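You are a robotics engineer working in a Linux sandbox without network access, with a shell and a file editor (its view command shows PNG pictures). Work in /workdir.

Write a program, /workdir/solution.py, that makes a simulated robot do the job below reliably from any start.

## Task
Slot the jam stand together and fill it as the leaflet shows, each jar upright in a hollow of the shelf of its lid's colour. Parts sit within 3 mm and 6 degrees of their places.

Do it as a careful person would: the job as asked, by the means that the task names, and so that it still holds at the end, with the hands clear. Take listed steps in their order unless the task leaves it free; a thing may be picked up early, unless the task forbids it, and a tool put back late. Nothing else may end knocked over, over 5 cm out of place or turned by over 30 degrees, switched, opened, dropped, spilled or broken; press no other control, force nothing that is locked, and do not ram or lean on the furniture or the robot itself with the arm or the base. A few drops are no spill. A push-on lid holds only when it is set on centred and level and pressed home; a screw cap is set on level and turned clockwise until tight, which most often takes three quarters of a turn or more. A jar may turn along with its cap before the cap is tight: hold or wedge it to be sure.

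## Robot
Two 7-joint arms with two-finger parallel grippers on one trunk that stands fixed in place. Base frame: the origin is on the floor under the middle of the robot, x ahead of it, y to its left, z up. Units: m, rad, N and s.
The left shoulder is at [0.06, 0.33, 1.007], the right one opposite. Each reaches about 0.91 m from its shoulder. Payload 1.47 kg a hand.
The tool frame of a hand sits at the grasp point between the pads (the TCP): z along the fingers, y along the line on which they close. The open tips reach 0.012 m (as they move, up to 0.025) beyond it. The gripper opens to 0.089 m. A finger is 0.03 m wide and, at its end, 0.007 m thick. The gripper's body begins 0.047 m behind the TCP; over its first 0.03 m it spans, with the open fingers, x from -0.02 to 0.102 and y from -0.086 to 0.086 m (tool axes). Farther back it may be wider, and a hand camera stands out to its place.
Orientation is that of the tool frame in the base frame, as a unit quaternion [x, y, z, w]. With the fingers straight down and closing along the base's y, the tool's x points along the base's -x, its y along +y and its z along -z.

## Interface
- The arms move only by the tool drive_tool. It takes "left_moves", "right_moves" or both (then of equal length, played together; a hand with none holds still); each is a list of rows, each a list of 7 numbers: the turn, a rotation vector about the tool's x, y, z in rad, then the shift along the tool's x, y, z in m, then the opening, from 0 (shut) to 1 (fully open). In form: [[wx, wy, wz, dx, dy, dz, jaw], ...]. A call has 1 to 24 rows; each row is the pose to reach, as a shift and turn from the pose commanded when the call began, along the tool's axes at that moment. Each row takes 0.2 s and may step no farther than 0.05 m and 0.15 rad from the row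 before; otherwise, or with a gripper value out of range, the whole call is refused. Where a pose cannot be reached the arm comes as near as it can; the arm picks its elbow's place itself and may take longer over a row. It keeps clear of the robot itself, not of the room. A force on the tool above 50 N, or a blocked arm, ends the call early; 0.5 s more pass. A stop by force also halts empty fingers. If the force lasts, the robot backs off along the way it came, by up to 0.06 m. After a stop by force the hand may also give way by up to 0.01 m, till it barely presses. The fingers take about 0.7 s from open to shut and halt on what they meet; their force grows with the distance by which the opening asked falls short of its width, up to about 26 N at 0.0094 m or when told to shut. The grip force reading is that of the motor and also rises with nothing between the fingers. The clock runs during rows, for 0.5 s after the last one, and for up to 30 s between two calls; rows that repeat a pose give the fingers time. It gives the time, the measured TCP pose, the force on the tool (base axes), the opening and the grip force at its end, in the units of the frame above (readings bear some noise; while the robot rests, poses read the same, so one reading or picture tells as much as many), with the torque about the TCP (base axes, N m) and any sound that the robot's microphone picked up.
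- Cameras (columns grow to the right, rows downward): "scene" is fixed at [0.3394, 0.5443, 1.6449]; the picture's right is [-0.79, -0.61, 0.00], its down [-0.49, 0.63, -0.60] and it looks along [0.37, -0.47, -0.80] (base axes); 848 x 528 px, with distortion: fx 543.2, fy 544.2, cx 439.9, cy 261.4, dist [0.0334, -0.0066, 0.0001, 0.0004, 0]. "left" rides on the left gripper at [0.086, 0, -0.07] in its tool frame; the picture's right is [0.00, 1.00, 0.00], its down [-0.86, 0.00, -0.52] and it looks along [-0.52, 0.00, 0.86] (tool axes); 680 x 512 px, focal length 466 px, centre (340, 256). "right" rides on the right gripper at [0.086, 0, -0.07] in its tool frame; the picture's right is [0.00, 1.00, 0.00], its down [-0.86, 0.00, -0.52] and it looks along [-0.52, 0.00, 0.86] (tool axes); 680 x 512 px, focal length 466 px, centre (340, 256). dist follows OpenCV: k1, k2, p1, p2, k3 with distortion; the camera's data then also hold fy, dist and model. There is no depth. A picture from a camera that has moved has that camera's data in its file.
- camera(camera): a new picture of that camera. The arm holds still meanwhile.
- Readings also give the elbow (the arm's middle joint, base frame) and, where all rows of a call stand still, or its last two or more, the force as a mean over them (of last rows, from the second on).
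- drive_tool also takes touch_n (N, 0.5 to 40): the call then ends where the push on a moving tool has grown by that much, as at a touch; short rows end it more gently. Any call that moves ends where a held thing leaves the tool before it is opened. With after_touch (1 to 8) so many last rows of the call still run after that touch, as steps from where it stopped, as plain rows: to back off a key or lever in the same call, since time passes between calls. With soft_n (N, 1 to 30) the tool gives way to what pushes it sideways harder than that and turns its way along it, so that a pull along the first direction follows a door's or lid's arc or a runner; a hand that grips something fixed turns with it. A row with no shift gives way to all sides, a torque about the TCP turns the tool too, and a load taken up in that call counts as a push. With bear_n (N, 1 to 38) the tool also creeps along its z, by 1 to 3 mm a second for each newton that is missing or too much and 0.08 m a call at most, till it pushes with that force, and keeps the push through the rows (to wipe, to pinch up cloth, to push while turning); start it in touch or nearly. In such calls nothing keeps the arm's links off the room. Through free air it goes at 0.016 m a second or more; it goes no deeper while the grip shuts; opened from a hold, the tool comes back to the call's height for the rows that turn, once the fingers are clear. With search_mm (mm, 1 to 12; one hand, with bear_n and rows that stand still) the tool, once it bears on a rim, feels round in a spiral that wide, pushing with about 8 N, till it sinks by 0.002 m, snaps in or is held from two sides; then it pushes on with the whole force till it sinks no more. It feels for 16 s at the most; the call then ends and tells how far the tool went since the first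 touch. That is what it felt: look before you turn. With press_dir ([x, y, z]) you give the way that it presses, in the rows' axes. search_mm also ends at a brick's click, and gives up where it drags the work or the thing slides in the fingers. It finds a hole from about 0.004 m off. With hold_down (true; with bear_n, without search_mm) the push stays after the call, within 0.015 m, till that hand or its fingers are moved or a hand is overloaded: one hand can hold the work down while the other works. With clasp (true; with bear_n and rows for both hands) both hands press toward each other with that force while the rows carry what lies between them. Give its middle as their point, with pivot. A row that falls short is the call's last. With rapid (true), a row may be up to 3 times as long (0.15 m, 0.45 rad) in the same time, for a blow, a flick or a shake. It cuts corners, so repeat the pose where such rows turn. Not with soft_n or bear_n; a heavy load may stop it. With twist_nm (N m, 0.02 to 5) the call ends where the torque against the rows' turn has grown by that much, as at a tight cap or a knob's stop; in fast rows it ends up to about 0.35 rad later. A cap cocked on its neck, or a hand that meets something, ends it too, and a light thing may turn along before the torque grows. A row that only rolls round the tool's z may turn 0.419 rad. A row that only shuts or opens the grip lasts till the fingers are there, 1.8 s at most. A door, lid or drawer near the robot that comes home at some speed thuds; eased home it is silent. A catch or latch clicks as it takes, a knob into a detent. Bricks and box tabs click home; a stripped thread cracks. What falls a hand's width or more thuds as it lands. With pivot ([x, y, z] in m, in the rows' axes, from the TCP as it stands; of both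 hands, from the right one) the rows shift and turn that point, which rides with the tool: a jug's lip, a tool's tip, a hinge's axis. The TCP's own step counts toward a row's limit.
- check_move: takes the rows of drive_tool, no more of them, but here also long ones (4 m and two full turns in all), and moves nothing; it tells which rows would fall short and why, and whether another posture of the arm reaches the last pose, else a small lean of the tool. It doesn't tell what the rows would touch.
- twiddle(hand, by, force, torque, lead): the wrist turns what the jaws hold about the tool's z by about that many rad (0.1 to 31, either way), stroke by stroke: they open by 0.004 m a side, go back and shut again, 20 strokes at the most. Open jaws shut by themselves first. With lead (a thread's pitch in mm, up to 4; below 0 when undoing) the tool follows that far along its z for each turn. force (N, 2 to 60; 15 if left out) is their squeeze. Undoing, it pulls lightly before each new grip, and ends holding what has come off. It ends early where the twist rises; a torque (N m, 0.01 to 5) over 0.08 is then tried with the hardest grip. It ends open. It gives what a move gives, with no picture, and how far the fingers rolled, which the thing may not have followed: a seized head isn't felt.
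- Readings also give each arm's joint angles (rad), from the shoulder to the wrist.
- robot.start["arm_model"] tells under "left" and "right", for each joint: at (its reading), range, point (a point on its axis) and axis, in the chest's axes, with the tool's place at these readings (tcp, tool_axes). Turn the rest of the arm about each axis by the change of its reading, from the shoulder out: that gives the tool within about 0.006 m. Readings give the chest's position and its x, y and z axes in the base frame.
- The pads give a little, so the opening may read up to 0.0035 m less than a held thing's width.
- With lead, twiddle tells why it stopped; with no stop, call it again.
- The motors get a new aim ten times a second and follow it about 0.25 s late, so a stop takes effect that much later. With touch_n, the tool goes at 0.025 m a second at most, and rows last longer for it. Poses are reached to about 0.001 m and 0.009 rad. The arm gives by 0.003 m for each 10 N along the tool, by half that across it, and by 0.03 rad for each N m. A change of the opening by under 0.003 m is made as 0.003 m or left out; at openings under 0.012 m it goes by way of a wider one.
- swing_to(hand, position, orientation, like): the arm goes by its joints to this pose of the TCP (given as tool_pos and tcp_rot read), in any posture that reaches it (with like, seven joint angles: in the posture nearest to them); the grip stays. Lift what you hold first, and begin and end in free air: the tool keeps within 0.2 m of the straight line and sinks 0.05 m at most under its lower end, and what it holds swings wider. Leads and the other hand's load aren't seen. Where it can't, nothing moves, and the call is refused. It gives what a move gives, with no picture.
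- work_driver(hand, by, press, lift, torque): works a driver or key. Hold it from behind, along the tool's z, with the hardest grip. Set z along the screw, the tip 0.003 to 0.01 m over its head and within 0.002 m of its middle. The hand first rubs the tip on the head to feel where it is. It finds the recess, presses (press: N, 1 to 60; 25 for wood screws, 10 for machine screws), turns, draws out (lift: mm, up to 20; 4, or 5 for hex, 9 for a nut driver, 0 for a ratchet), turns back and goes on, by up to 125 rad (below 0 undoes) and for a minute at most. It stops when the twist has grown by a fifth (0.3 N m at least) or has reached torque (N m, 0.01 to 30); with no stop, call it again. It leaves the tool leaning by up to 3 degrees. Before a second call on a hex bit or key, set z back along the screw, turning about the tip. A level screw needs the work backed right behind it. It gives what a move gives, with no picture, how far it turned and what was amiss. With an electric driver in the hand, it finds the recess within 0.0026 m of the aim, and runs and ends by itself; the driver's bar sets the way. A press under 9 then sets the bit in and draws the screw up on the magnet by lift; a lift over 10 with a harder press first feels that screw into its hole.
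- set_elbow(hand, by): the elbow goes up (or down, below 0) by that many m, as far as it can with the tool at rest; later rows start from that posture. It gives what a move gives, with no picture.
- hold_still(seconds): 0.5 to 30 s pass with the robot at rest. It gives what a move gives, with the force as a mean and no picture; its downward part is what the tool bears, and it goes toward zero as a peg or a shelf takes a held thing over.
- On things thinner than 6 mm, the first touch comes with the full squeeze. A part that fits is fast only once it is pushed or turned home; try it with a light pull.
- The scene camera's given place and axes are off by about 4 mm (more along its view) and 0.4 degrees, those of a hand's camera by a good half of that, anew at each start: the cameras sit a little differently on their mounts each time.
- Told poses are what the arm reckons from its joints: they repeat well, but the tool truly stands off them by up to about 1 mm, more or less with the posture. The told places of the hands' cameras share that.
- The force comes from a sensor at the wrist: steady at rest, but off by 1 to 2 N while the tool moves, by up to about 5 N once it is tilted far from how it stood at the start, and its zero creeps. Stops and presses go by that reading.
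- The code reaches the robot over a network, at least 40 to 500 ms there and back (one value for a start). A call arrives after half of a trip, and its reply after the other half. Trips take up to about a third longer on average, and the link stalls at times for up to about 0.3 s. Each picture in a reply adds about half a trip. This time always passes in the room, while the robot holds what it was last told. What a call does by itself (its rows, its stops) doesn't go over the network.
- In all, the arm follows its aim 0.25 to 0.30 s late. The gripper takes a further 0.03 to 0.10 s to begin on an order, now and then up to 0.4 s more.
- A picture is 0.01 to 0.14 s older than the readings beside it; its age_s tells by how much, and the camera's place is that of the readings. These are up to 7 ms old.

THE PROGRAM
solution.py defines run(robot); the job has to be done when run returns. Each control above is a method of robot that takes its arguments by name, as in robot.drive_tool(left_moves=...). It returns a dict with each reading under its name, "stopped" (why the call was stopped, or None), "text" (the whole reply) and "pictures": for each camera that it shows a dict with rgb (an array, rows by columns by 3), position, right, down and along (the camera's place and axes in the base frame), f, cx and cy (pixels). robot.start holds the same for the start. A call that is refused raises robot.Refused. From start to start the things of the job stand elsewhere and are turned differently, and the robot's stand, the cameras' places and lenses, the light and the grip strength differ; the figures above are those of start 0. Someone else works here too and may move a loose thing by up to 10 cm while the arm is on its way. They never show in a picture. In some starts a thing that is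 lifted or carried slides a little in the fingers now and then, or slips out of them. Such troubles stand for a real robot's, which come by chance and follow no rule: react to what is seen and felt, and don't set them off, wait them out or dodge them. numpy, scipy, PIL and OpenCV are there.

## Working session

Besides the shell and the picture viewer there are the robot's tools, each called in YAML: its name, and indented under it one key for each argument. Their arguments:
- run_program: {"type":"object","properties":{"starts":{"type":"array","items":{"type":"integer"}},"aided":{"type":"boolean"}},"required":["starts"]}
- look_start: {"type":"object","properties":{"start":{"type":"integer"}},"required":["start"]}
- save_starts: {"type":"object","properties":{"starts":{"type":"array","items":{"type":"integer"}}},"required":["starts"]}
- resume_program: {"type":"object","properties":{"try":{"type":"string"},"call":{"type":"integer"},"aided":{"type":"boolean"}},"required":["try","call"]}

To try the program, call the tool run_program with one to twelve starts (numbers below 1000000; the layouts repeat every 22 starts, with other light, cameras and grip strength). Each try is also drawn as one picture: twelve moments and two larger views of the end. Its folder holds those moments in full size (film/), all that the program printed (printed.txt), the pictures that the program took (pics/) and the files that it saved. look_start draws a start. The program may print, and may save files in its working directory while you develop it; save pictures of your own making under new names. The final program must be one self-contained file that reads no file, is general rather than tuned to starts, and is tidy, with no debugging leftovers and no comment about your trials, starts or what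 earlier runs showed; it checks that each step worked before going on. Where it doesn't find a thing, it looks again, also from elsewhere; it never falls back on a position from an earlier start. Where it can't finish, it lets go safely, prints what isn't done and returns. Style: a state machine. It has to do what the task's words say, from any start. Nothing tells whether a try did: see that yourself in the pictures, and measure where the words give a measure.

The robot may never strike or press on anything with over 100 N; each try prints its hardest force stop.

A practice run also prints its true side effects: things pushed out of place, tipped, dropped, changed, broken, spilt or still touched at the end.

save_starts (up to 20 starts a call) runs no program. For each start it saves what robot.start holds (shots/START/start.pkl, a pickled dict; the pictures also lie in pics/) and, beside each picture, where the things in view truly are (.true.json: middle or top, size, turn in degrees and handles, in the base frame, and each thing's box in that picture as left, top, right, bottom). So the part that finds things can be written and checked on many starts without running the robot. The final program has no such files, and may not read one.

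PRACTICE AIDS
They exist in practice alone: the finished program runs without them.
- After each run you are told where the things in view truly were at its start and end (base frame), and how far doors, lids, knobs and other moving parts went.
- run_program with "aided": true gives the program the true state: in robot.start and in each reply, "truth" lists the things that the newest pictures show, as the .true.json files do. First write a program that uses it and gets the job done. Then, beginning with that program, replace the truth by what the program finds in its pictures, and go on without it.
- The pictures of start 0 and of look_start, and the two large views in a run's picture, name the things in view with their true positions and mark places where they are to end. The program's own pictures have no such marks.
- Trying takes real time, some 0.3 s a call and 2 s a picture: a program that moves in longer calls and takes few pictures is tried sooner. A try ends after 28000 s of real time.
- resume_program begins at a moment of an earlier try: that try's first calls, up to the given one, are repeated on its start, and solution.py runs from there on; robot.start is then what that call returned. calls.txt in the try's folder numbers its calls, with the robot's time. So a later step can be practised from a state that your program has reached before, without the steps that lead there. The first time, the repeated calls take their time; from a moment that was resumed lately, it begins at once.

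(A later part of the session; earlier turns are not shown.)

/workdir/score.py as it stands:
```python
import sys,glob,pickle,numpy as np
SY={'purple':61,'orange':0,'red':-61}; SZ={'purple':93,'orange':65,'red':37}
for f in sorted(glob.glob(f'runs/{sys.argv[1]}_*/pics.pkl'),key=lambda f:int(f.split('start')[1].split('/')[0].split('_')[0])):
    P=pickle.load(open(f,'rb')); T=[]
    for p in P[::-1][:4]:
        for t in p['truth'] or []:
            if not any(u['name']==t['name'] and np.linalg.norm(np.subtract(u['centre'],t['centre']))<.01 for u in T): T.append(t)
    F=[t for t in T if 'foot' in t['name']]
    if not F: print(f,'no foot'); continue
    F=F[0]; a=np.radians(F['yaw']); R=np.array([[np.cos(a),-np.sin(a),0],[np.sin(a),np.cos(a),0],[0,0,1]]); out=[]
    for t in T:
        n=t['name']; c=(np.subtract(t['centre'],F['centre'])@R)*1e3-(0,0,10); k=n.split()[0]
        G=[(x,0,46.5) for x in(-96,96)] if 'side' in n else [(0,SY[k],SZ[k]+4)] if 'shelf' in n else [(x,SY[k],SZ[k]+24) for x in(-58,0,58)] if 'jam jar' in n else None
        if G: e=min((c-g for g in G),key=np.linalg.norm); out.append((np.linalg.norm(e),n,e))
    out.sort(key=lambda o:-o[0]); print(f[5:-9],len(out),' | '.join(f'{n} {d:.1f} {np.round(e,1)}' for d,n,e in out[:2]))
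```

run_program:
  starts: [88,89,93,94,96,99,100,101,107,82,84,86]
  aided: true

```text
start 88: the program ran to its end; ended at 869 s after 522 calls; force stops 0; side effects: none; picture: runs/036_start88/film.png
truly, at the start (base frame, m): slate foot middle [0.741, -0.071, 0.76], turned -13.0 degrees; stepped side middle [0.715, 0.163, 0.815], turned -99.0 degrees; stepped side middle [0.709, 0.119, 0.815], turned -99.0 degrees; red jar shelf middle [0.741, 0.329, 0.768], turned -9.0 degrees; red jam jar middle [0.632, -0.265, 0.776], turned -94.0 degrees; red jam jar middle [0.678, -0.384, 0.776], turned -134.0 degrees; red jam jar middle [0.736, -0.33, 0.776], turned -174.0 degrees; orange jar shelf middle [0.754, 0.416, 0.768], turned -9.0 degrees; orange jam jar middle [0.628, -0.323, 0.776], turned -54.0 degrees; orange jam jar middle [0.686, -0.268, 0.776], turned -94.0 degrees; orange jam jar middle [0.732, -0.388, 0.776], turned -134.0 degrees; purple jar shelf middle [0.727, 0.242, 0.768], turned -9.0 degrees; purple jam jar middle [0.625, -0.381, 0.776], turned -14.0 degrees; purple jam jar middle [0.682, -0.326, 0.776], turned -54.0 degrees; purple jam jar middle [0.746, -0.265, 0.776], turned -77.0 degrees; rimmed jar board middle [0.682, -0.326, 0.756], turned -94.0 degrees
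truly, at the end (base frame, m): slate foot middle [0.741, -0.071, 0.76], turned -13.0 degrees; stepped side middle [0.647, -0.05, 0.817], turned -13.0 degrees; stepped side middle [0.834, -0.093, 0.816], turned -13.0 degrees; red jar shelf middle [0.727, -0.131, 0.811], turned -13.0 degrees; red jam jar middle [0.783, -0.144, 0.831], turned -150.0 degrees; red jam jar middle [0.67, -0.118, 0.831], turned -86.0 degrees; red jam jar middle [0.727, -0.13, 0.831], turned -124.0 degrees; orange jar shelf middle [0.741, -0.071, 0.839], turned -13.0 degrees; orange jam jar middle [0.797, -0.085, 0.859], turned -112.0 degrees; orange jam jar middle [0.741, -0.071, 0.859], turned -62.0 degrees; orange jam jar middle [0.684, -0.058, 0.859], turned -38.0 degrees; purple jar shelf middle [0.755, -0.012, 0.867], turned -13.0 degrees; purple jam jar middle [0.754, -0.013, 0.887], turned -27.0 degrees; purple jam jar middle [0.698, 0.002, 0.887], turned -172.0 degrees; purple jam jar middle [0.811, -0.025, 0.887], turned -46.0 degrees
#180 CARRY: the part left the fingers
#228 press [('1.7', 'orange shelf', -3)]
#521 The stand is built and filled.
#522 t 868.9 MB 418

start 89: the program ran to its end; ended at 857 s after 492 calls; force stops 0; side effects: none; picture: runs/036_start89/film.png
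truly, at the start (base frame, m): slate foot middle [0.494, -0.031, 0.76], turned -173.0 degrees; stepped side middle [0.42, 0.192, 0.815], turned -79.0 degrees; stepped side middle [0.428, 0.148, 0.815], turned -79.0 degrees; red jar shelf middle [0.389, 0.358, 0.768], turned 11.0 degrees; red jam jar middle [0.461, -0.227, 0.776], turned -72.0 degrees; red jam jar middle [0.549, -0.321, 0.776], turned -112.0 degrees; red jam jar middle [0.582, -0.249, 0.776], turned -152.0 degrees; orange jar shelf middle [0.373, 0.444, 0.768], turned 11.0 degrees; orange jam jar middle [0.479, -0.282, 0.776], turned -32.0 degrees; orange jam jar middle [0.512, -0.21, 0.776], turned -72.0 degrees; orange jam jar middle [0.6, -0.304, 0.776], turned -112.0 degrees; purple jar shelf middle [0.405, 0.271, 0.768], turned 11.0 degrees; purple jam jar middle [0.497, -0.338, 0.776], turned 8.0 degrees; purple jam jar middle [0.53, -0.266, 0.776], turned -32.0 degrees; purple jam jar middle [0.563, -0.193, 0.776], turned -72.0 degrees; rimmed jar board middle [0.53, -0.266, 0.756], turned -72.0 degrees
truly, at the end (base frame, m): slate foot middle [0.494, -0.031, 0.76], turned -173.0 degrees; stepped side middle [0.399, -0.042, 0.816], turned -173.0 degrees; stepped side middle [0.59, -0.02, 0.816], turned -173.0 degrees; red jar shelf middle [0.487, 0.03, 0.811], turned -173.0 degrees; red jam jar middle [0.545, 0.036, 0.831], turned 160.0 degrees; red jam jar middle [0.487, 0.03, 0.831], turned 14.0 degrees; red jam jar middle [0.43, 0.024, 0.831], turned 50.0 degrees; orange jar shelf middle [0.494, -0.031, 0.839], turned 6.0 degrees; orange jam jar middle [0.551, -0.024, 0.859], turned -56.0 degrees; orange jam jar middle [0.494, -0.031, 0.859], turned 175.0 degrees; orange jam jar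 middle [0.437, -0.036, 0.859], turned 134.0 degrees; purple jar shelf middle [0.502, -0.091, 0.867], turned -174.0 degrees; purple jam jar middle [0.444, -0.098, 0.887], turned 0.0 degrees; purple jam jar middle [0.56, -0.085, 0.888], turned 110.0 degrees; purple jam jar middle [0.501, -0.091, 0.887], turned 69.0 degrees
#177 press [('1.9', 'purple shelf', 1), ('2.0', 'orange shelf', -3)]
#491 The stand is built and filled.
#492 t 856.6 MB 463

start 93: the program ran to its end; ended at 952 s after 495 calls; force stops 0; side effects: none; picture: runs/036_start93/film.png
truly, at the start (base frame, m): slate foot middle [0.656, -0.126, 0.76], turned 166.0 degrees; stepped side middle [0.709, 0.089, 0.815], turned -94.0 degrees; stepped side middle [0.706, 0.044, 0.815], turned -94.0 degrees; red jar shelf middle [0.72, 0.257, 0.768], turned -4.0 degrees; red jam jar middle [0.596, -0.315, 0.776], turned -92.0 degrees; red jam jar middle [0.647, -0.433, 0.776], turned -132.0 degrees; red jam jar middle [0.702, -0.376, 0.776], turned -172.0 degrees; orange jar shelf middle [0.726, 0.345, 0.768], turned -4.0 degrees; orange jam jar middle [0.594, -0.373, 0.776], turned -52.0 degrees; orange jam jar middle [0.65, -0.317, 0.776], turned -92.0 degrees; orange jam jar middle [0.701, -0.434, 0.776], turned -132.0 degrees; purple jar shelf middle [0.714, 0.169, 0.768], turned -4.0 degrees; purple jam jar middle [0.593, -0.431, 0.776], turned -12.0 degrees; purple jam jar middle [0.648, -0.375, 0.776], turned -52.0 degrees; purple jam jar middle [0.704, -0.318, 0.776], turned -92.0 degrees; ribbed parts board middle [0.717, 0.207, 0.759], turned -94.0 degrees
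truly, at the end (base frame, m): slate foot middle [0.656, -0.126, 0.76], turned 166.0 degrees; stepped side middle [0.564, -0.103, 0.817], turned 166.0 degrees; stepped side middle [0.75, -0.149, 0.816], turned 166.0 degrees; red jar shelf middle [0.672, -0.067, 0.813], turned -14.0 degrees; red jam jar middle [0.728, -0.08, 0.832], turned -45.0 degrees; red jam jar middle [0.671, -0.066, 0.833], turned -11.0 degrees; red jam jar middle [0.616, -0.052, 0.833], turned -96.0 degrees; orange jar shelf middle [0.657, -0.126, 0.839], turned -14.0 degrees; orange jam jar middle [0.657, -0.126, 0.859], turned -21.0 degrees; orange jam jar middle [0.713, -0.141, 0.859], turned -137.0 degrees; orange jam jar middle [0.601, -0.111, 0.859], turned -116.0 degrees; purple jar shelf middle [0.642, -0.185, 0.867], turned -14.0 degrees; purple jam jar middle [0.586, -0.171, 0.887], turned -26.0 degrees; purple jam jar middle [0.699, -0.199, 0.887], turned -65.0 degrees; purple jam jar middle [0.642, -0.185, 0.887], turned -105.0 degrees
#169 press [('1.6', 'purple shelf', 1), ('2.2', 'orange shelf', -3), ('2.1', 'orange shelf', -3)]
#187 press [('2.1', 'purple shelf', 1)]
#348 APPROACH: the orange jar is not where it was
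#494 The stand is built and filled.
#495 t 951.9 MB 461

start 94: the program ran to its end; ended at 833 s after 464 calls; force stops 0; side effects: none; picture: runs/036_start94/film.png
truly, at the start (base frame, m): slate foot middle [0.6, -0.012, 0.76], turned -170.0 degrees; stepped side middle [0.566, 0.207, 0.815], turned -84.0 degrees; stepped side middle [0.571, 0.162, 0.815], turned -84.0 degrees; red jar shelf middle [0.548, 0.374, 0.768], turned 6.0 degrees; red jam jar middle [0.57, -0.19, 0.776], turned -87.0 degrees; red jam jar middle [0.629, -0.304, 0.776], turned -127.0 degrees; red jam jar middle [0.68, -0.243, 0.776], turned -167.0 degrees; orange jar shelf middle [0.539, 0.461, 0.768], turned 6.0 degrees; orange jam jar middle [0.572, -0.248, 0.776], turned -47.0 degrees; orange jam jar middle [0.624, -0.188, 0.776], turned -87.0 degrees; orange jam jar middle [0.683, -0.301, 0.776], turned -127.0 degrees; purple jar shelf middle [0.558, 0.286, 0.768], turned 6.0 degrees; purple jam jar middle [0.575, -0.306, 0.776], turned -7.0 degrees; purple jam jar middle [0.626, -0.246, 0.776], turned -47.0 degrees; purple jam jar middle [0.678, -0.185, 0.776], turned -87.0 degrees; ribbed parts board middle [0.554, 0.324, 0.759], turned -84.0 degrees
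truly, at the end (base frame, m): slate foot middle [0.6, -0.012, 0.76], turned -170.0 degrees; stepped side middle [0.506, -0.029, 0.816], turned -170.0 degrees; stepped side middle [0.695, 0.005, 0.816], turned -170.0 degrees; red jar shelf middle [0.59, 0.048, 0.811], turned 10.0 degrees; red jam jar middle [0.59, 0.049, 0.831], turned -32.0 degrees; red jam jar middle [0.532, 0.038, 0.831], turned 2.0 degrees; red jam jar middle [0.646, 0.059, 0.831], turned -83.0 degrees; orange jar shelf middle [0.6, -0.012, 0.839], turned 10.0 degrees; orange jam jar middle [0.6, -0.012, 0.859], turned 158.0 degrees; orange jam jar middle [0.657, -0.001, 0.859], turned 14.0 degrees; orange jam jar middle [0.544, -0.022, 0.859], turned 78.0 degrees; purple jar shelf middle [0.611, -0.072, 0.867], turned 10.0 degrees; purple jam jar middle [0.554, -0.083, 0.887], turned -42.0 degrees; purple jam jar middle [0.611, -0.072, 0.887], turned 8.0 degrees; purple jam jar middle [0.668, -0.062, 0.887], turned -51.0 degrees
#96 GRASP: the part left the fingers
#463 The stand is built and filled.
#464 t 833.0 MB 464

start 96: the program ran to its end; ended at 956 s after 499 calls; force stops 0; side effects: none; picture: runs/036_start96/film.png
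truly, at the start (base frame, m): slate foot middle [0.647, -0.046, 0.76], turned 18.0 degrees; stepped side middle [0.614, 0.173, 0.815], turned -86.0 degrees; stepped side middle [0.617, 0.128, 0.815], turned -86.0 degrees; red jar shelf middle [0.602, 0.341, 0.768], turned 4.0 degrees; red jam jar middle [0.594, -0.24, 0.776], turned -82.0 degrees; red jam jar middle [0.664, -0.347, 0.776], turned -122.0 degrees; red jam jar middle [0.709, -0.282, 0.776], turned -162.0 degrees; orange jar shelf middle [0.596, 0.429, 0.768], turned 4.0 degrees; orange jam jar middle [0.602, -0.297, 0.776], turned -42.0 degrees; orange jam jar middle [0.647, -0.232, 0.776], turned -82.0 degrees; orange jam jar middle [0.717, -0.339, 0.776], turned -122.0 degrees; purple jar shelf middle [0.608, 0.253, 0.768], turned 4.0 degrees; purple jam jar middle [0.61, -0.355, 0.776], turned -2.0 degrees; purple jam jar middle [0.655, -0.29, 0.776], turned -42.0 degrees; purple jam jar middle [0.701, -0.225, 0.776], turned -82.0 degrees; ribbed parts board middle [0.606, 0.291, 0.759], turned -86.0 degrees
truly, at the end (base frame, m): slate foot middle [0.647, -0.046, 0.76], turned 18.0 degrees; stepped side middle [0.738, -0.017, 0.816], turned 18.0 degrees; stepped side middle [0.555, -0.075, 0.816], turned 18.0 degrees; red jar shelf middle [0.665, -0.104, 0.811], turned 18.0 degrees; red jam jar middle [0.61, -0.122, 0.831], turned -124.0 degrees; red jam jar middle [0.665, -0.105, 0.831], turned -164.0 degrees; red jam jar middle [0.721, -0.086, 0.831], turned -69.0 degrees; orange jar shelf middle [0.647, -0.046, 0.839], turned 18.0 degrees; orange jam jar middle [0.646, -0.046, 0.859], turned 36.0 degrees; orange jam jar middle [0.701, -0.028, 0.859], turned -4.0 degrees; orange jam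 jar middle [0.592, -0.064, 0.859], turned 150.0 degrees; purple jar shelf middle [0.628, 0.012, 0.867], turned 17.0 degrees; purple jam jar middle [0.683, 0.029, 0.887], turned -14.0 degrees; purple jam jar middle [0.573, -0.006, 0.887], turned -55.0 degrees; purple jam jar middle [0.628, 0.012, 0.887], turned -95.0 degrees
#178 press [('2.1', 'purple shelf', 1)]
#244 press [('1.9', 'red shelf', -3)]
#498 The stand is built and filled.
#499 t 955.6 MB 462

start 99: the program ran to its end; ended at 1014 s after 481 calls; force stops 0; side effects: none; picture: runs/036_start99/film.png
truly, at the start (base frame, m): slate foot middle [0.565, -0.257, 0.76], turned 155.0 degrees; stepped side middle [0.658, -0.04, 0.815], turned -94.0 degrees; stepped side middle [0.655, -0.085, 0.815], turned -94.0 degrees; red jar shelf middle [0.67, 0.128, 0.768], turned -4.0 degrees; red jam jar middle [0.473, -0.424, 0.776], turned -102.0 degrees; red jam jar middle [0.502, -0.549, 0.776], turned -142.0 degrees; red jam jar middle [0.566, -0.503, 0.776], turned 178.0 degrees; orange jar shelf middle [0.677, 0.215, 0.768], turned -4.0 degrees; orange jam jar middle [0.461, -0.481, 0.776], turned -62.0 degrees; orange jam jar middle [0.525, -0.435, 0.776], turned -102.0 degrees; orange jam jar middle [0.555, -0.56, 0.776], turned -142.0 degrees; purple jar shelf middle [0.664, 0.04, 0.768], turned -4.0 degrees; purple jam jar middle [0.449, -0.538, 0.776], turned -22.0 degrees; purple jam jar middle [0.514, -0.492, 0.776], turned -62.0 degrees; purple jam jar middle [0.578, -0.446, 0.776], turned -102.0 degrees; rimmed jar board middle [0.514, -0.492, 0.756], turned -102.0 degrees
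truly, at the end (base frame, m): slate foot middle [0.565, -0.257, 0.76], turned 155.0 degrees; stepped side middle [0.652, -0.297, 0.816], turned 156.0 degrees; stepped side middle [0.477, -0.218, 0.816], turned 156.0 degrees; red jar shelf middle [0.59, -0.202, 0.811], turned -24.0 degrees; red jam jar middle [0.642, -0.226, 0.831], turned 128.0 degrees; red jam jar middle [0.59, -0.202, 0.831], turned 59.0 degrees; red jam jar middle [0.536, -0.178, 0.831], turned -147.0 degrees; orange jar shelf middle [0.565, -0.257, 0.84], turned -25.0 degrees; orange jam jar middle [0.512, -0.233, 0.86], turned 108.0 degrees; orange jam jar middle [0.565, -0.257, 0.86], turned -7.0 degrees; orange jam jar middle [0.617, -0.282, 0.859], turned -59.0 degrees; purple jar shelf middle [0.54, -0.313, 0.867], turned -24.0 degrees; purple jam jar middle [0.487, -0.29, 0.887], turned -32.0 degrees; purple jam jar middle [0.539, -0.314, 0.887], turned -26.0 degrees; purple jam jar middle [0.593, -0.337, 0.887], turned 129.0 degrees; rimmed jar board middle [0.514, -0.493, 0.756], turned -102.0 degrees
#204 press [('1.5', 'orange shelf', -3), ('1.6', 'red shelf', -3), ('1.8', 'red shelf', -3)]
#407 CARRY: the part left the fingers
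#480 The stand is built and filled.
#481 t 1013.7 MB 461

start 100: the program ran to its end; ended at 765 s after 458 calls; force stops 0; side effects: none; picture: runs/036_start100/film.png
truly, at the start (base frame, m): slate foot middle [0.609, -0.032, 0.76], turned 8.0 degrees; stepped side middle [0.578, 0.172, 0.815], turned -87.0 degrees; stepped side middle [0.58, 0.127, 0.815], turned -87.0 degrees; red jar shelf middle [0.568, 0.34, 0.768], turned 3.0 degrees; red jam jar middle [0.543, -0.23, 0.776], turned -94.0 degrees; red jam jar middle [0.589, -0.35, 0.776], turned -134.0 degrees; red jam jar middle [0.647, -0.296, 0.776], turned -174.0 degrees; orange jar shelf middle [0.563, 0.427, 0.768], turned 3.0 degrees; orange jam jar middle [0.539, -0.288, 0.776], turned -54.0 degrees; orange jam jar middle [0.597, -0.234, 0.776], turned -94.0 degrees; orange jam jar middle [0.642, -0.354, 0.776], turned -134.0 degrees; purple jar shelf middle [0.573, 0.252, 0.768], turned 3.0 degrees; purple jam jar middle [0.535, -0.346, 0.776], turned -14.0 degrees; purple jam jar middle [0.593, -0.292, 0.776], turned -54.0 degrees; purple jam jar middle [0.651, -0.238, 0.776], turned -94.0 degrees; ribbed parts board middle [0.571, 0.29, 0.759], turned -87.0 degrees
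truly, at the end (base frame, m): slate foot middle [0.609, -0.032, 0.76], turned 8.0 degrees; stepped side middle [0.514, -0.045, 0.816], turned 8.0 degrees; stepped side middle [0.704, -0.019, 0.817], turned 8.0 degrees; red jar shelf middle [0.617, -0.092, 0.811], turned -173.0 degrees; red jam jar middle [0.56, -0.1, 0.831], turned -131.0 degrees; red jam jar middle [0.674, -0.084, 0.831], turned 83.0 degrees; red jam jar middle [0.617, -0.093, 0.831], turned -136.0 degrees; orange jar shelf middle [0.609, -0.032, 0.839], turned 8.0 degrees; orange jam jar middle [0.666, -0.024, 0.859], turned -76.0 degrees; orange jam jar middle [0.609, -0.033, 0.859], turned -161.0 degrees; orange jam jar middle [0.552, -0.041, 0.86], turned 39.0 degrees; purple jar shelf middle [0.601, 0.028, 0.867], turned 8.0 degrees; purple jam jar middle [0.601, 0.028, 0.887], turned 68.0 degrees; purple jam jar middle [0.543, 0.021, 0.887], turned 28.0 degrees
#457 The stand is built and filled.
#458 t 765.2 MB 461

start 101: the program ran to its end; ended at 848 s after 425 calls; force stops 0; side effects: none; picture: runs/036_start101/film.png
truly, at the start (base frame, m): slate foot middle [0.634, 0.011, 0.76], turned -77.0 degrees; stepped side middle [0.603, 0.249, 0.815], turned -75.0 degrees; stepped side middle [0.615, 0.206, 0.815], turned -75.0 degrees; red jar shelf middle [0.559, 0.411, 0.768], turned 15.0 degrees; red jam jar middle [0.619, -0.171, 0.776], turned -77.0 degrees; red jam jar middle [0.698, -0.272, 0.776], turned -117.0 degrees; red jam jar middle [0.737, -0.203, 0.776], turned -157.0 degrees; orange jar shelf middle [0.535, 0.496, 0.768], turned 15.0 degrees; orange jam jar middle [0.632, -0.228, 0.776], turned -37.0 degrees; orange jam jar middle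 [0.672, -0.159, 0.776], turned -77.0 degrees; orange jam jar middle [0.751, -0.259, 0.776], turned -117.0 degrees; purple jar shelf middle [0.582, 0.326, 0.768], turned 15.0 degrees; purple jam jar middle [0.646, -0.284, 0.776], turned 3.0 degrees; purple jam jar middle [0.685, -0.215, 0.776], turned -37.0 degrees; purple jam jar middle [0.724, -0.146, 0.776], turned -77.0 degrees; copper hopper middle [0.315, -0.806, 0.773], turned 148.0 degrees
truly, at the end (base frame, m): slate foot middle [0.634, 0.011, 0.76], turned -77.0 degrees; stepped side middle [0.656, -0.082, 0.816], turned -77.0 degrees; stepped side middle [0.612, 0.105, 0.816], turned -77.0 degrees; red jar shelf middle [0.575, -0.003, 0.811], turned -77.0 degrees; red jam jar middle [0.587, -0.059, 0.831], turned 73.0 degrees; red jam jar middle [0.574, -0.003, 0.831], turned 47.0 degrees; red jam jar middle [0.562, 0.054, 0.831], turned -158.0 degrees; orange jar shelf middle [0.634, 0.011, 0.839], turned -77.0 degrees; orange jam jar middle [0.647, -0.046, 0.859], turned 81.0 degrees; orange jam jar middle [0.634, 0.011, 0.859], turned -109.0 degrees; orange jam jar middle [0.622, 0.068, 0.859], turned -179.0 degrees; purple jar shelf middle [0.694, 0.025, 0.867], turned -77.0 degrees; purple jam jar middle [0.694, 0.026, 0.887], turned 31.0 degrees; purple jam jar middle [0.707, -0.032, 0.887], turned 156.0 degrees; purple jam jar middle [0.681, 0.082, 0.887], turned -78.0 degrees
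#424 The stand is built and filled.
#425 t 847.5 MB 460

start 107: the program ran to its end; ended at 921 s after 470 calls; force stops 0; side effects: none; picture: runs/036_start107/film.png
truly, at the start (base frame, m): slate foot middle [0.549, -0.158, 0.76], turned -179.0 degrees; stepped side middle [0.617, 0.08, 0.815], turned -101.0 degrees; stepped side middle [0.608, 0.035, 0.815], turned -101.0 degrees; red jar shelf middle [0.648, 0.245, 0.768], turned -11.0 degrees; red jam jar middle [0.506, -0.337, 0.776], turned -96.0 degrees; red jam jar middle [0.548, -0.458, 0.776], turned -136.0 degrees; red jam jar middle [0.607, -0.406, 0.776], turned -176.0 degrees; orange jar shelf middle [0.664, 0.331, 0.768], turned -11.0 degrees; orange jam jar middle [0.5, -0.395, 0.776], turned -56.0 degrees; orange jam jar middle [0.56, -0.343, 0.776], turned -96.0 degrees; orange jam jar middle [0.602, -0.463, 0.776], turned -136.0 degrees; purple jar shelf middle [0.631, 0.158, 0.768], turned -11.0 degrees; purple jam jar middle [0.494, -0.453, 0.776], turned -16.0 degrees; purple jam jar middle [0.554, -0.4, 0.776], turned -56.0 degrees; purple jam jar middle [0.613, -0.348, 0.776], turned -96.0 degrees; ribbed parts board middle [0.638, 0.196, 0.759], turned -101.0 degrees
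truly, at the end (base frame, m): slate foot middle [0.549, -0.158, 0.76], turned -179.0 degrees; stepped side middle [0.645, -0.157, 0.816], turned -179.0 degrees; stepped side middle [0.453, -0.159, 0.816], turned -179.0 degrees; red jar shelf middle [0.548, -0.097, 0.812], turned 1.0 degrees; red jam jar middle [0.605, -0.095, 0.832], turned 23.0 degrees; red jam jar middle [0.547, -0.096, 0.832], turned 0.0 degrees; red jam jar middle [0.49, -0.097, 0.832], turned -10.0 degrees; orange jar shelf middle [0.548, -0.158, 0.839], turned 1.0 degrees; orange jam jar middle [0.606, -0.157, 0.859], turned -25.0 degrees; orange jam jar middle [0.549, -0.157, 0.859], turned -156.0 degrees; orange jam jar middle [0.491, -0.159, 0.859], turned -150.0 degrees; purple jar shelf middle [0.549, -0.219, 0.867], turned 1.0 degrees; purple jam jar middle [0.608, -0.218, 0.887], turned 45.0 degrees; purple jam jar middle [0.491, -0.22, 0.887], turned 6.0 degrees; purple jam jar middle [0.549, -0.219, 0.887], turned -50.0 degrees
#169 press [('1.7', 'orange shelf', -3), ('1.7', 'orange shelf', -3)]
#469 The stand is built and filled.
#470 t 920.0 MB 463

start 82: the program ran to its end; ended at 788 s after 462 calls; force stops 0; side effects: none; picture: runs/036_start82/film.png
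truly, at the start (base frame, m): slate foot middle [0.601, -0.061, 0.76], turned -84.0 degrees; stepped side middle [0.637, 0.159, 0.815], turned -85.0 degrees; stepped side middle [0.641, 0.114, 0.815], turned -85.0 degrees; red jar shelf middle [0.623, 0.326, 0.768], turned 5.0 degrees; red jam jar middle [0.567, -0.257, 0.776], turned -86.0 degrees; red jam jar middle [0.628, -0.369, 0.776], turned -126.0 degrees; red jam jar middle [0.678, -0.307, 0.776], turned -166.0 degrees; orange jar shelf middle [0.615, 0.414, 0.768], turned 5.0 degrees; orange jam jar middle [0.57, -0.315, 0.776], turned -46.0 degrees; orange jam jar middle [0.62, -0.253, 0.776], turned -86.0 degrees; orange jam jar middle [0.682, -0.365, 0.776], turned -126.0 degrees; purple jar shelf middle [0.63, 0.239, 0.768], turned 5.0 degrees; purple jam jar middle [0.574, -0.372, 0.776], turned -6.0 degrees; purple jam jar middle [0.624, -0.311, 0.776], turned -46.0 degrees; purple jam jar middle [0.674, -0.25, 0.776], turned -86.0 degrees; ribbed parts board middle [0.627, 0.277, 0.759], turned -85.0 degrees
truly, at the end (base frame, m): slate foot middle [0.601, -0.061, 0.76], turned -84.0 degrees; stepped side middle [0.591, 0.034, 0.817], turned -84.0 degrees; stepped side middle [0.61, -0.156, 0.816], turned -84.0 degrees; red jar shelf middle [0.54, -0.067, 0.811], turned -85.0 degrees; red jam jar middle [0.545, -0.125, 0.831], turned 55.0 degrees; red jam jar middle [0.539, -0.067, 0.831], turned 29.0 degrees; red jam jar middle [0.535, -0.01, 0.832], turned -161.0 degrees; orange jar shelf middle [0.601, -0.061, 0.84], turned 95.0 degrees; orange jam jar middle [0.595, -0.004, 0.86], turned -160.0 degrees; orange jam jar middle [0.601, -0.061, 0.86], turned 54.0 degrees; orange jam jar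 middle [0.605, -0.119, 0.86], turned 164.0 degrees; purple jar shelf middle [0.661, -0.055, 0.867], turned -85.0 degrees; purple jam jar middle [0.656, 0.002, 0.887], turned -16.0 degrees; purple jam jar middle [0.666, -0.113, 0.887], turned -26.0 degrees; purple jam jar middle [0.661, -0.055, 0.887], turned 114.0 degrees
#205 press [('3.6', 'purple shelf', -3)]
#461 The stand is built and filled.
#462 t 787.9 MB 458

start 84: the program ran to its end; ended at 794 s after 465 calls; force stops 0; side effects: none; picture: runs/036_start84/film.png
truly, at the start (base frame, m): slate foot middle [0.547, -0.414, 0.76], turned -124.0 degrees; stepped side middle [0.718, -0.242, 0.815], turned -116.0 degrees; stepped side middle [0.698, -0.282, 0.815], turned -116.0 degrees; red jar shelf middle [0.792, -0.091, 0.768], turned -26.0 degrees; red jam jar middle [0.419, -0.539, 0.776], turned -121.0 degrees; red jam jar middle [0.405, -0.667, 0.776], turned -161.0 degrees; red jam jar middle [0.481, -0.645, 0.776], turned 159.0 degrees; orange jar shelf middle [0.83, -0.012, 0.768], turned -26.0 degrees; orange jam jar middle [0.389, -0.589, 0.776], turned -81.0 degrees; orange jam jar middle [0.466, -0.568, 0.776], turned -121.0 degrees; orange jam jar middle [0.451, -0.695, 0.776], turned -161.0 degrees; purple jar shelf middle [0.753, -0.17, 0.768], turned -26.0 degrees; purple jam jar middle [0.359, -0.638, 0.776], turned -41.0 degrees; purple jam jar middle [0.435, -0.617, 0.776], turned -81.0 degrees; purple jam jar middle [0.512, -0.596, 0.776], turned -121.0 degrees; rimmed jar board middle [0.435, -0.617, 0.756], turned -121.0 degrees
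truly, at the end (base frame, m): slate foot middle [0.547, -0.414, 0.76], turned -124.0 degrees; stepped side middle [0.601, -0.335, 0.817], turned -124.0 degrees; stepped side middle [0.493, -0.494, 0.817], turned -124.0 degrees; red jar shelf middle [0.496, -0.38, 0.811], turned -124.0 degrees; red jam jar middle [0.53, -0.332, 0.831], turned -155.0 degrees; red jam jar middle [0.497, -0.38, 0.831], turned 179.0 degrees; red jam jar middle [0.464, -0.427, 0.831], turned 169.0 degrees; orange jar shelf middle [0.547, -0.415, 0.839], turned -125.0 degrees; orange jam jar middle [0.579, -0.367, 0.859], turned 171.0 degrees; orange jam jar middle [0.513, -0.462, 0.859], turned -126.0 degrees; orange jam jar middle [0.546, -0.415, 0.859], turned -167.0 degrees; purple jar shelf middle [0.597, -0.449, 0.867], turned -124.0 degrees; purple jam jar middle [0.565, -0.497, 0.887], turned -46.0 degrees; purple jam jar middle [0.597, -0.449, 0.887], turned 139.0 degrees; purple jam jar middle [0.63, -0.401, 0.887], turned 159.0 degrees; rimmed jar board middle [0.435, -0.617, 0.756], turned -121.0 degrees
#33 missing [('jar', 'purple'), ('jar', 'orange')]
#464 The stand is built and filled.
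#465 t 793.5 MB 461

start 86: the program ran to its end; ended at 830 s after 489 calls; force stops 0; side effects: none; picture: runs/036_start86/film.png
truly, at the start (base frame, m): slate foot middle [0.7, -0.216, 0.76], turned -89.0 degrees; stepped side middle [0.647, 0.01, 0.815], turned -100.0 degrees; stepped side middle [0.639, -0.034, 0.815], turned -100.0 degrees; red jar shelf middle [0.676, 0.176, 0.768], turned -10.0 degrees; red jam jar middle [0.597, -0.391, 0.776], turned -95.0 degrees; red jam jar middle [0.64, -0.511, 0.776], turned -135.0 degrees; red jam jar middle [0.699, -0.458, 0.776], turned -175.0 degrees; orange jar shelf middle [0.691, 0.262, 0.768], turned -10.0 degrees; orange jam jar middle [0.591, -0.449, 0.776], turned -55.0 degrees; orange jam jar middle [0.65, -0.396, 0.776], turned -95.0 degrees; orange jam jar middle [0.694, -0.516, 0.776], turned -135.0 degrees; purple jar shelf middle [0.661, 0.089, 0.768], turned -10.0 degrees; purple jam jar middle [0.586, -0.507, 0.776], turned -15.0 degrees; purple jam jar middle [0.645, -0.454, 0.776], turned -55.0 degrees; purple jam jar middle [0.704, -0.401, 0.776], turned -95.0 degrees; ribbed parts board middle [0.668, 0.126, 0.759], turned -100.0 degrees
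truly, at the end (base frame, m): slate foot middle [0.7, -0.216, 0.76], turned -89.0 degrees; stepped side middle [0.702, -0.312, 0.816], turned -89.0 degrees; stepped side middle [0.698, -0.12, 0.816], turned -89.0 degrees; red jar shelf middle [0.639, -0.217, 0.811], turned -89.0 degrees; red jam jar middle [0.64, -0.275, 0.831], turned 72.0 degrees; red jam jar middle [0.638, -0.217, 0.831], turned 33.0 degrees; red jam jar middle [0.638, -0.159, 0.831], turned -158.0 degrees; orange jar shelf middle [0.7, -0.216, 0.839], turned -88.0 degrees; orange jam jar middle [0.702, -0.274, 0.859], turned -158.0 degrees; orange jam jar middle [0.7, -0.216, 0.859], turned -96.0 degrees; orange jam jar middle [0.698, -0.158, 0.859], turned -118.0 degrees; purple jar shelf middle [0.761, -0.215, 0.867], turned 91.0 degrees; purple jam jar middle [0.759, -0.158, 0.887], turned -29.0 degrees; purple jam jar middle [0.763, -0.273, 0.887], turned 36.0 degrees; purple jam jar middle [0.761, -0.216, 0.887], turned -3.0 degrees
#318 APPROACH: the orange jar is not where it was
#488 The stand is built and filled.
#489 t 829.9 MB 453
```

```bash
cd /workdir && mkdir -p old/src_036 && cp src/*.py old/src_036/ && python score.py 036
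```

```text
036_start82 14 orange jam jar 2.3 [ 0.1 -2.1  1. ] | purple jam jar 1.9 [ 0.5 -1.8  0. ]
036_start84 14 orange jam jar 1.6 [ 0.8 -1.3 -0. ] | orange jam jar 1.4 [ 1.4 -0.3 -0. ]
036_start86 14 purple jam jar 1.4 [ 1. -1.  0.] | purple jam jar 1.1 [ 1.1 -0.   0. ]
036_start88 14 purple jam jar 1.6 [-0.4 -1.6  0. ] | orange jam jar 1.1 [-0.3 -1.  -0. ]
036_start89 14 orange jam jar 2.1 [-0.8 -2.  -0. ] | red jam jar 1.8 [-1.2 -1.4 -0. ]
036_start93 14 red jam jar 2.6 [-1.3 -1.1  2. ] | red jar shelf 2.4 [-1.3 -0.1  2. ]
036_start94 14 orange jam jar 1.1 [-1.1  0.1 -0. ] | red jam jar 1.1 [-0.7 -0.8 -0. ]
036_start96 14 red jam jar 1.3 [-1.1 -0.7 -0. ] | orange jam jar 1.2 [-1.1  0.4 -0. ]
036_start99 14 red jam jar 2.4 [ 1.7  1.7 -0. ] | purple jam jar 2.3 [-1.3  1.9  0. ]
036_start100 14 orange jam jar 1.4 [ 0.3 -1.   1. ] | orange jam jar 1.0 [-0.1 -1.  -0. ]
036_start101 14 purple jam jar 1.4 [-1.1  0.8  0. ] | orange jam jar 1.2 [-0.2  1.1 -0. ]
036_start107 14 red jam jar 1.7 [ 0.9 -1.   1. ] | red jam jar 1.7 [ 0.9 -1.   1. ]
```

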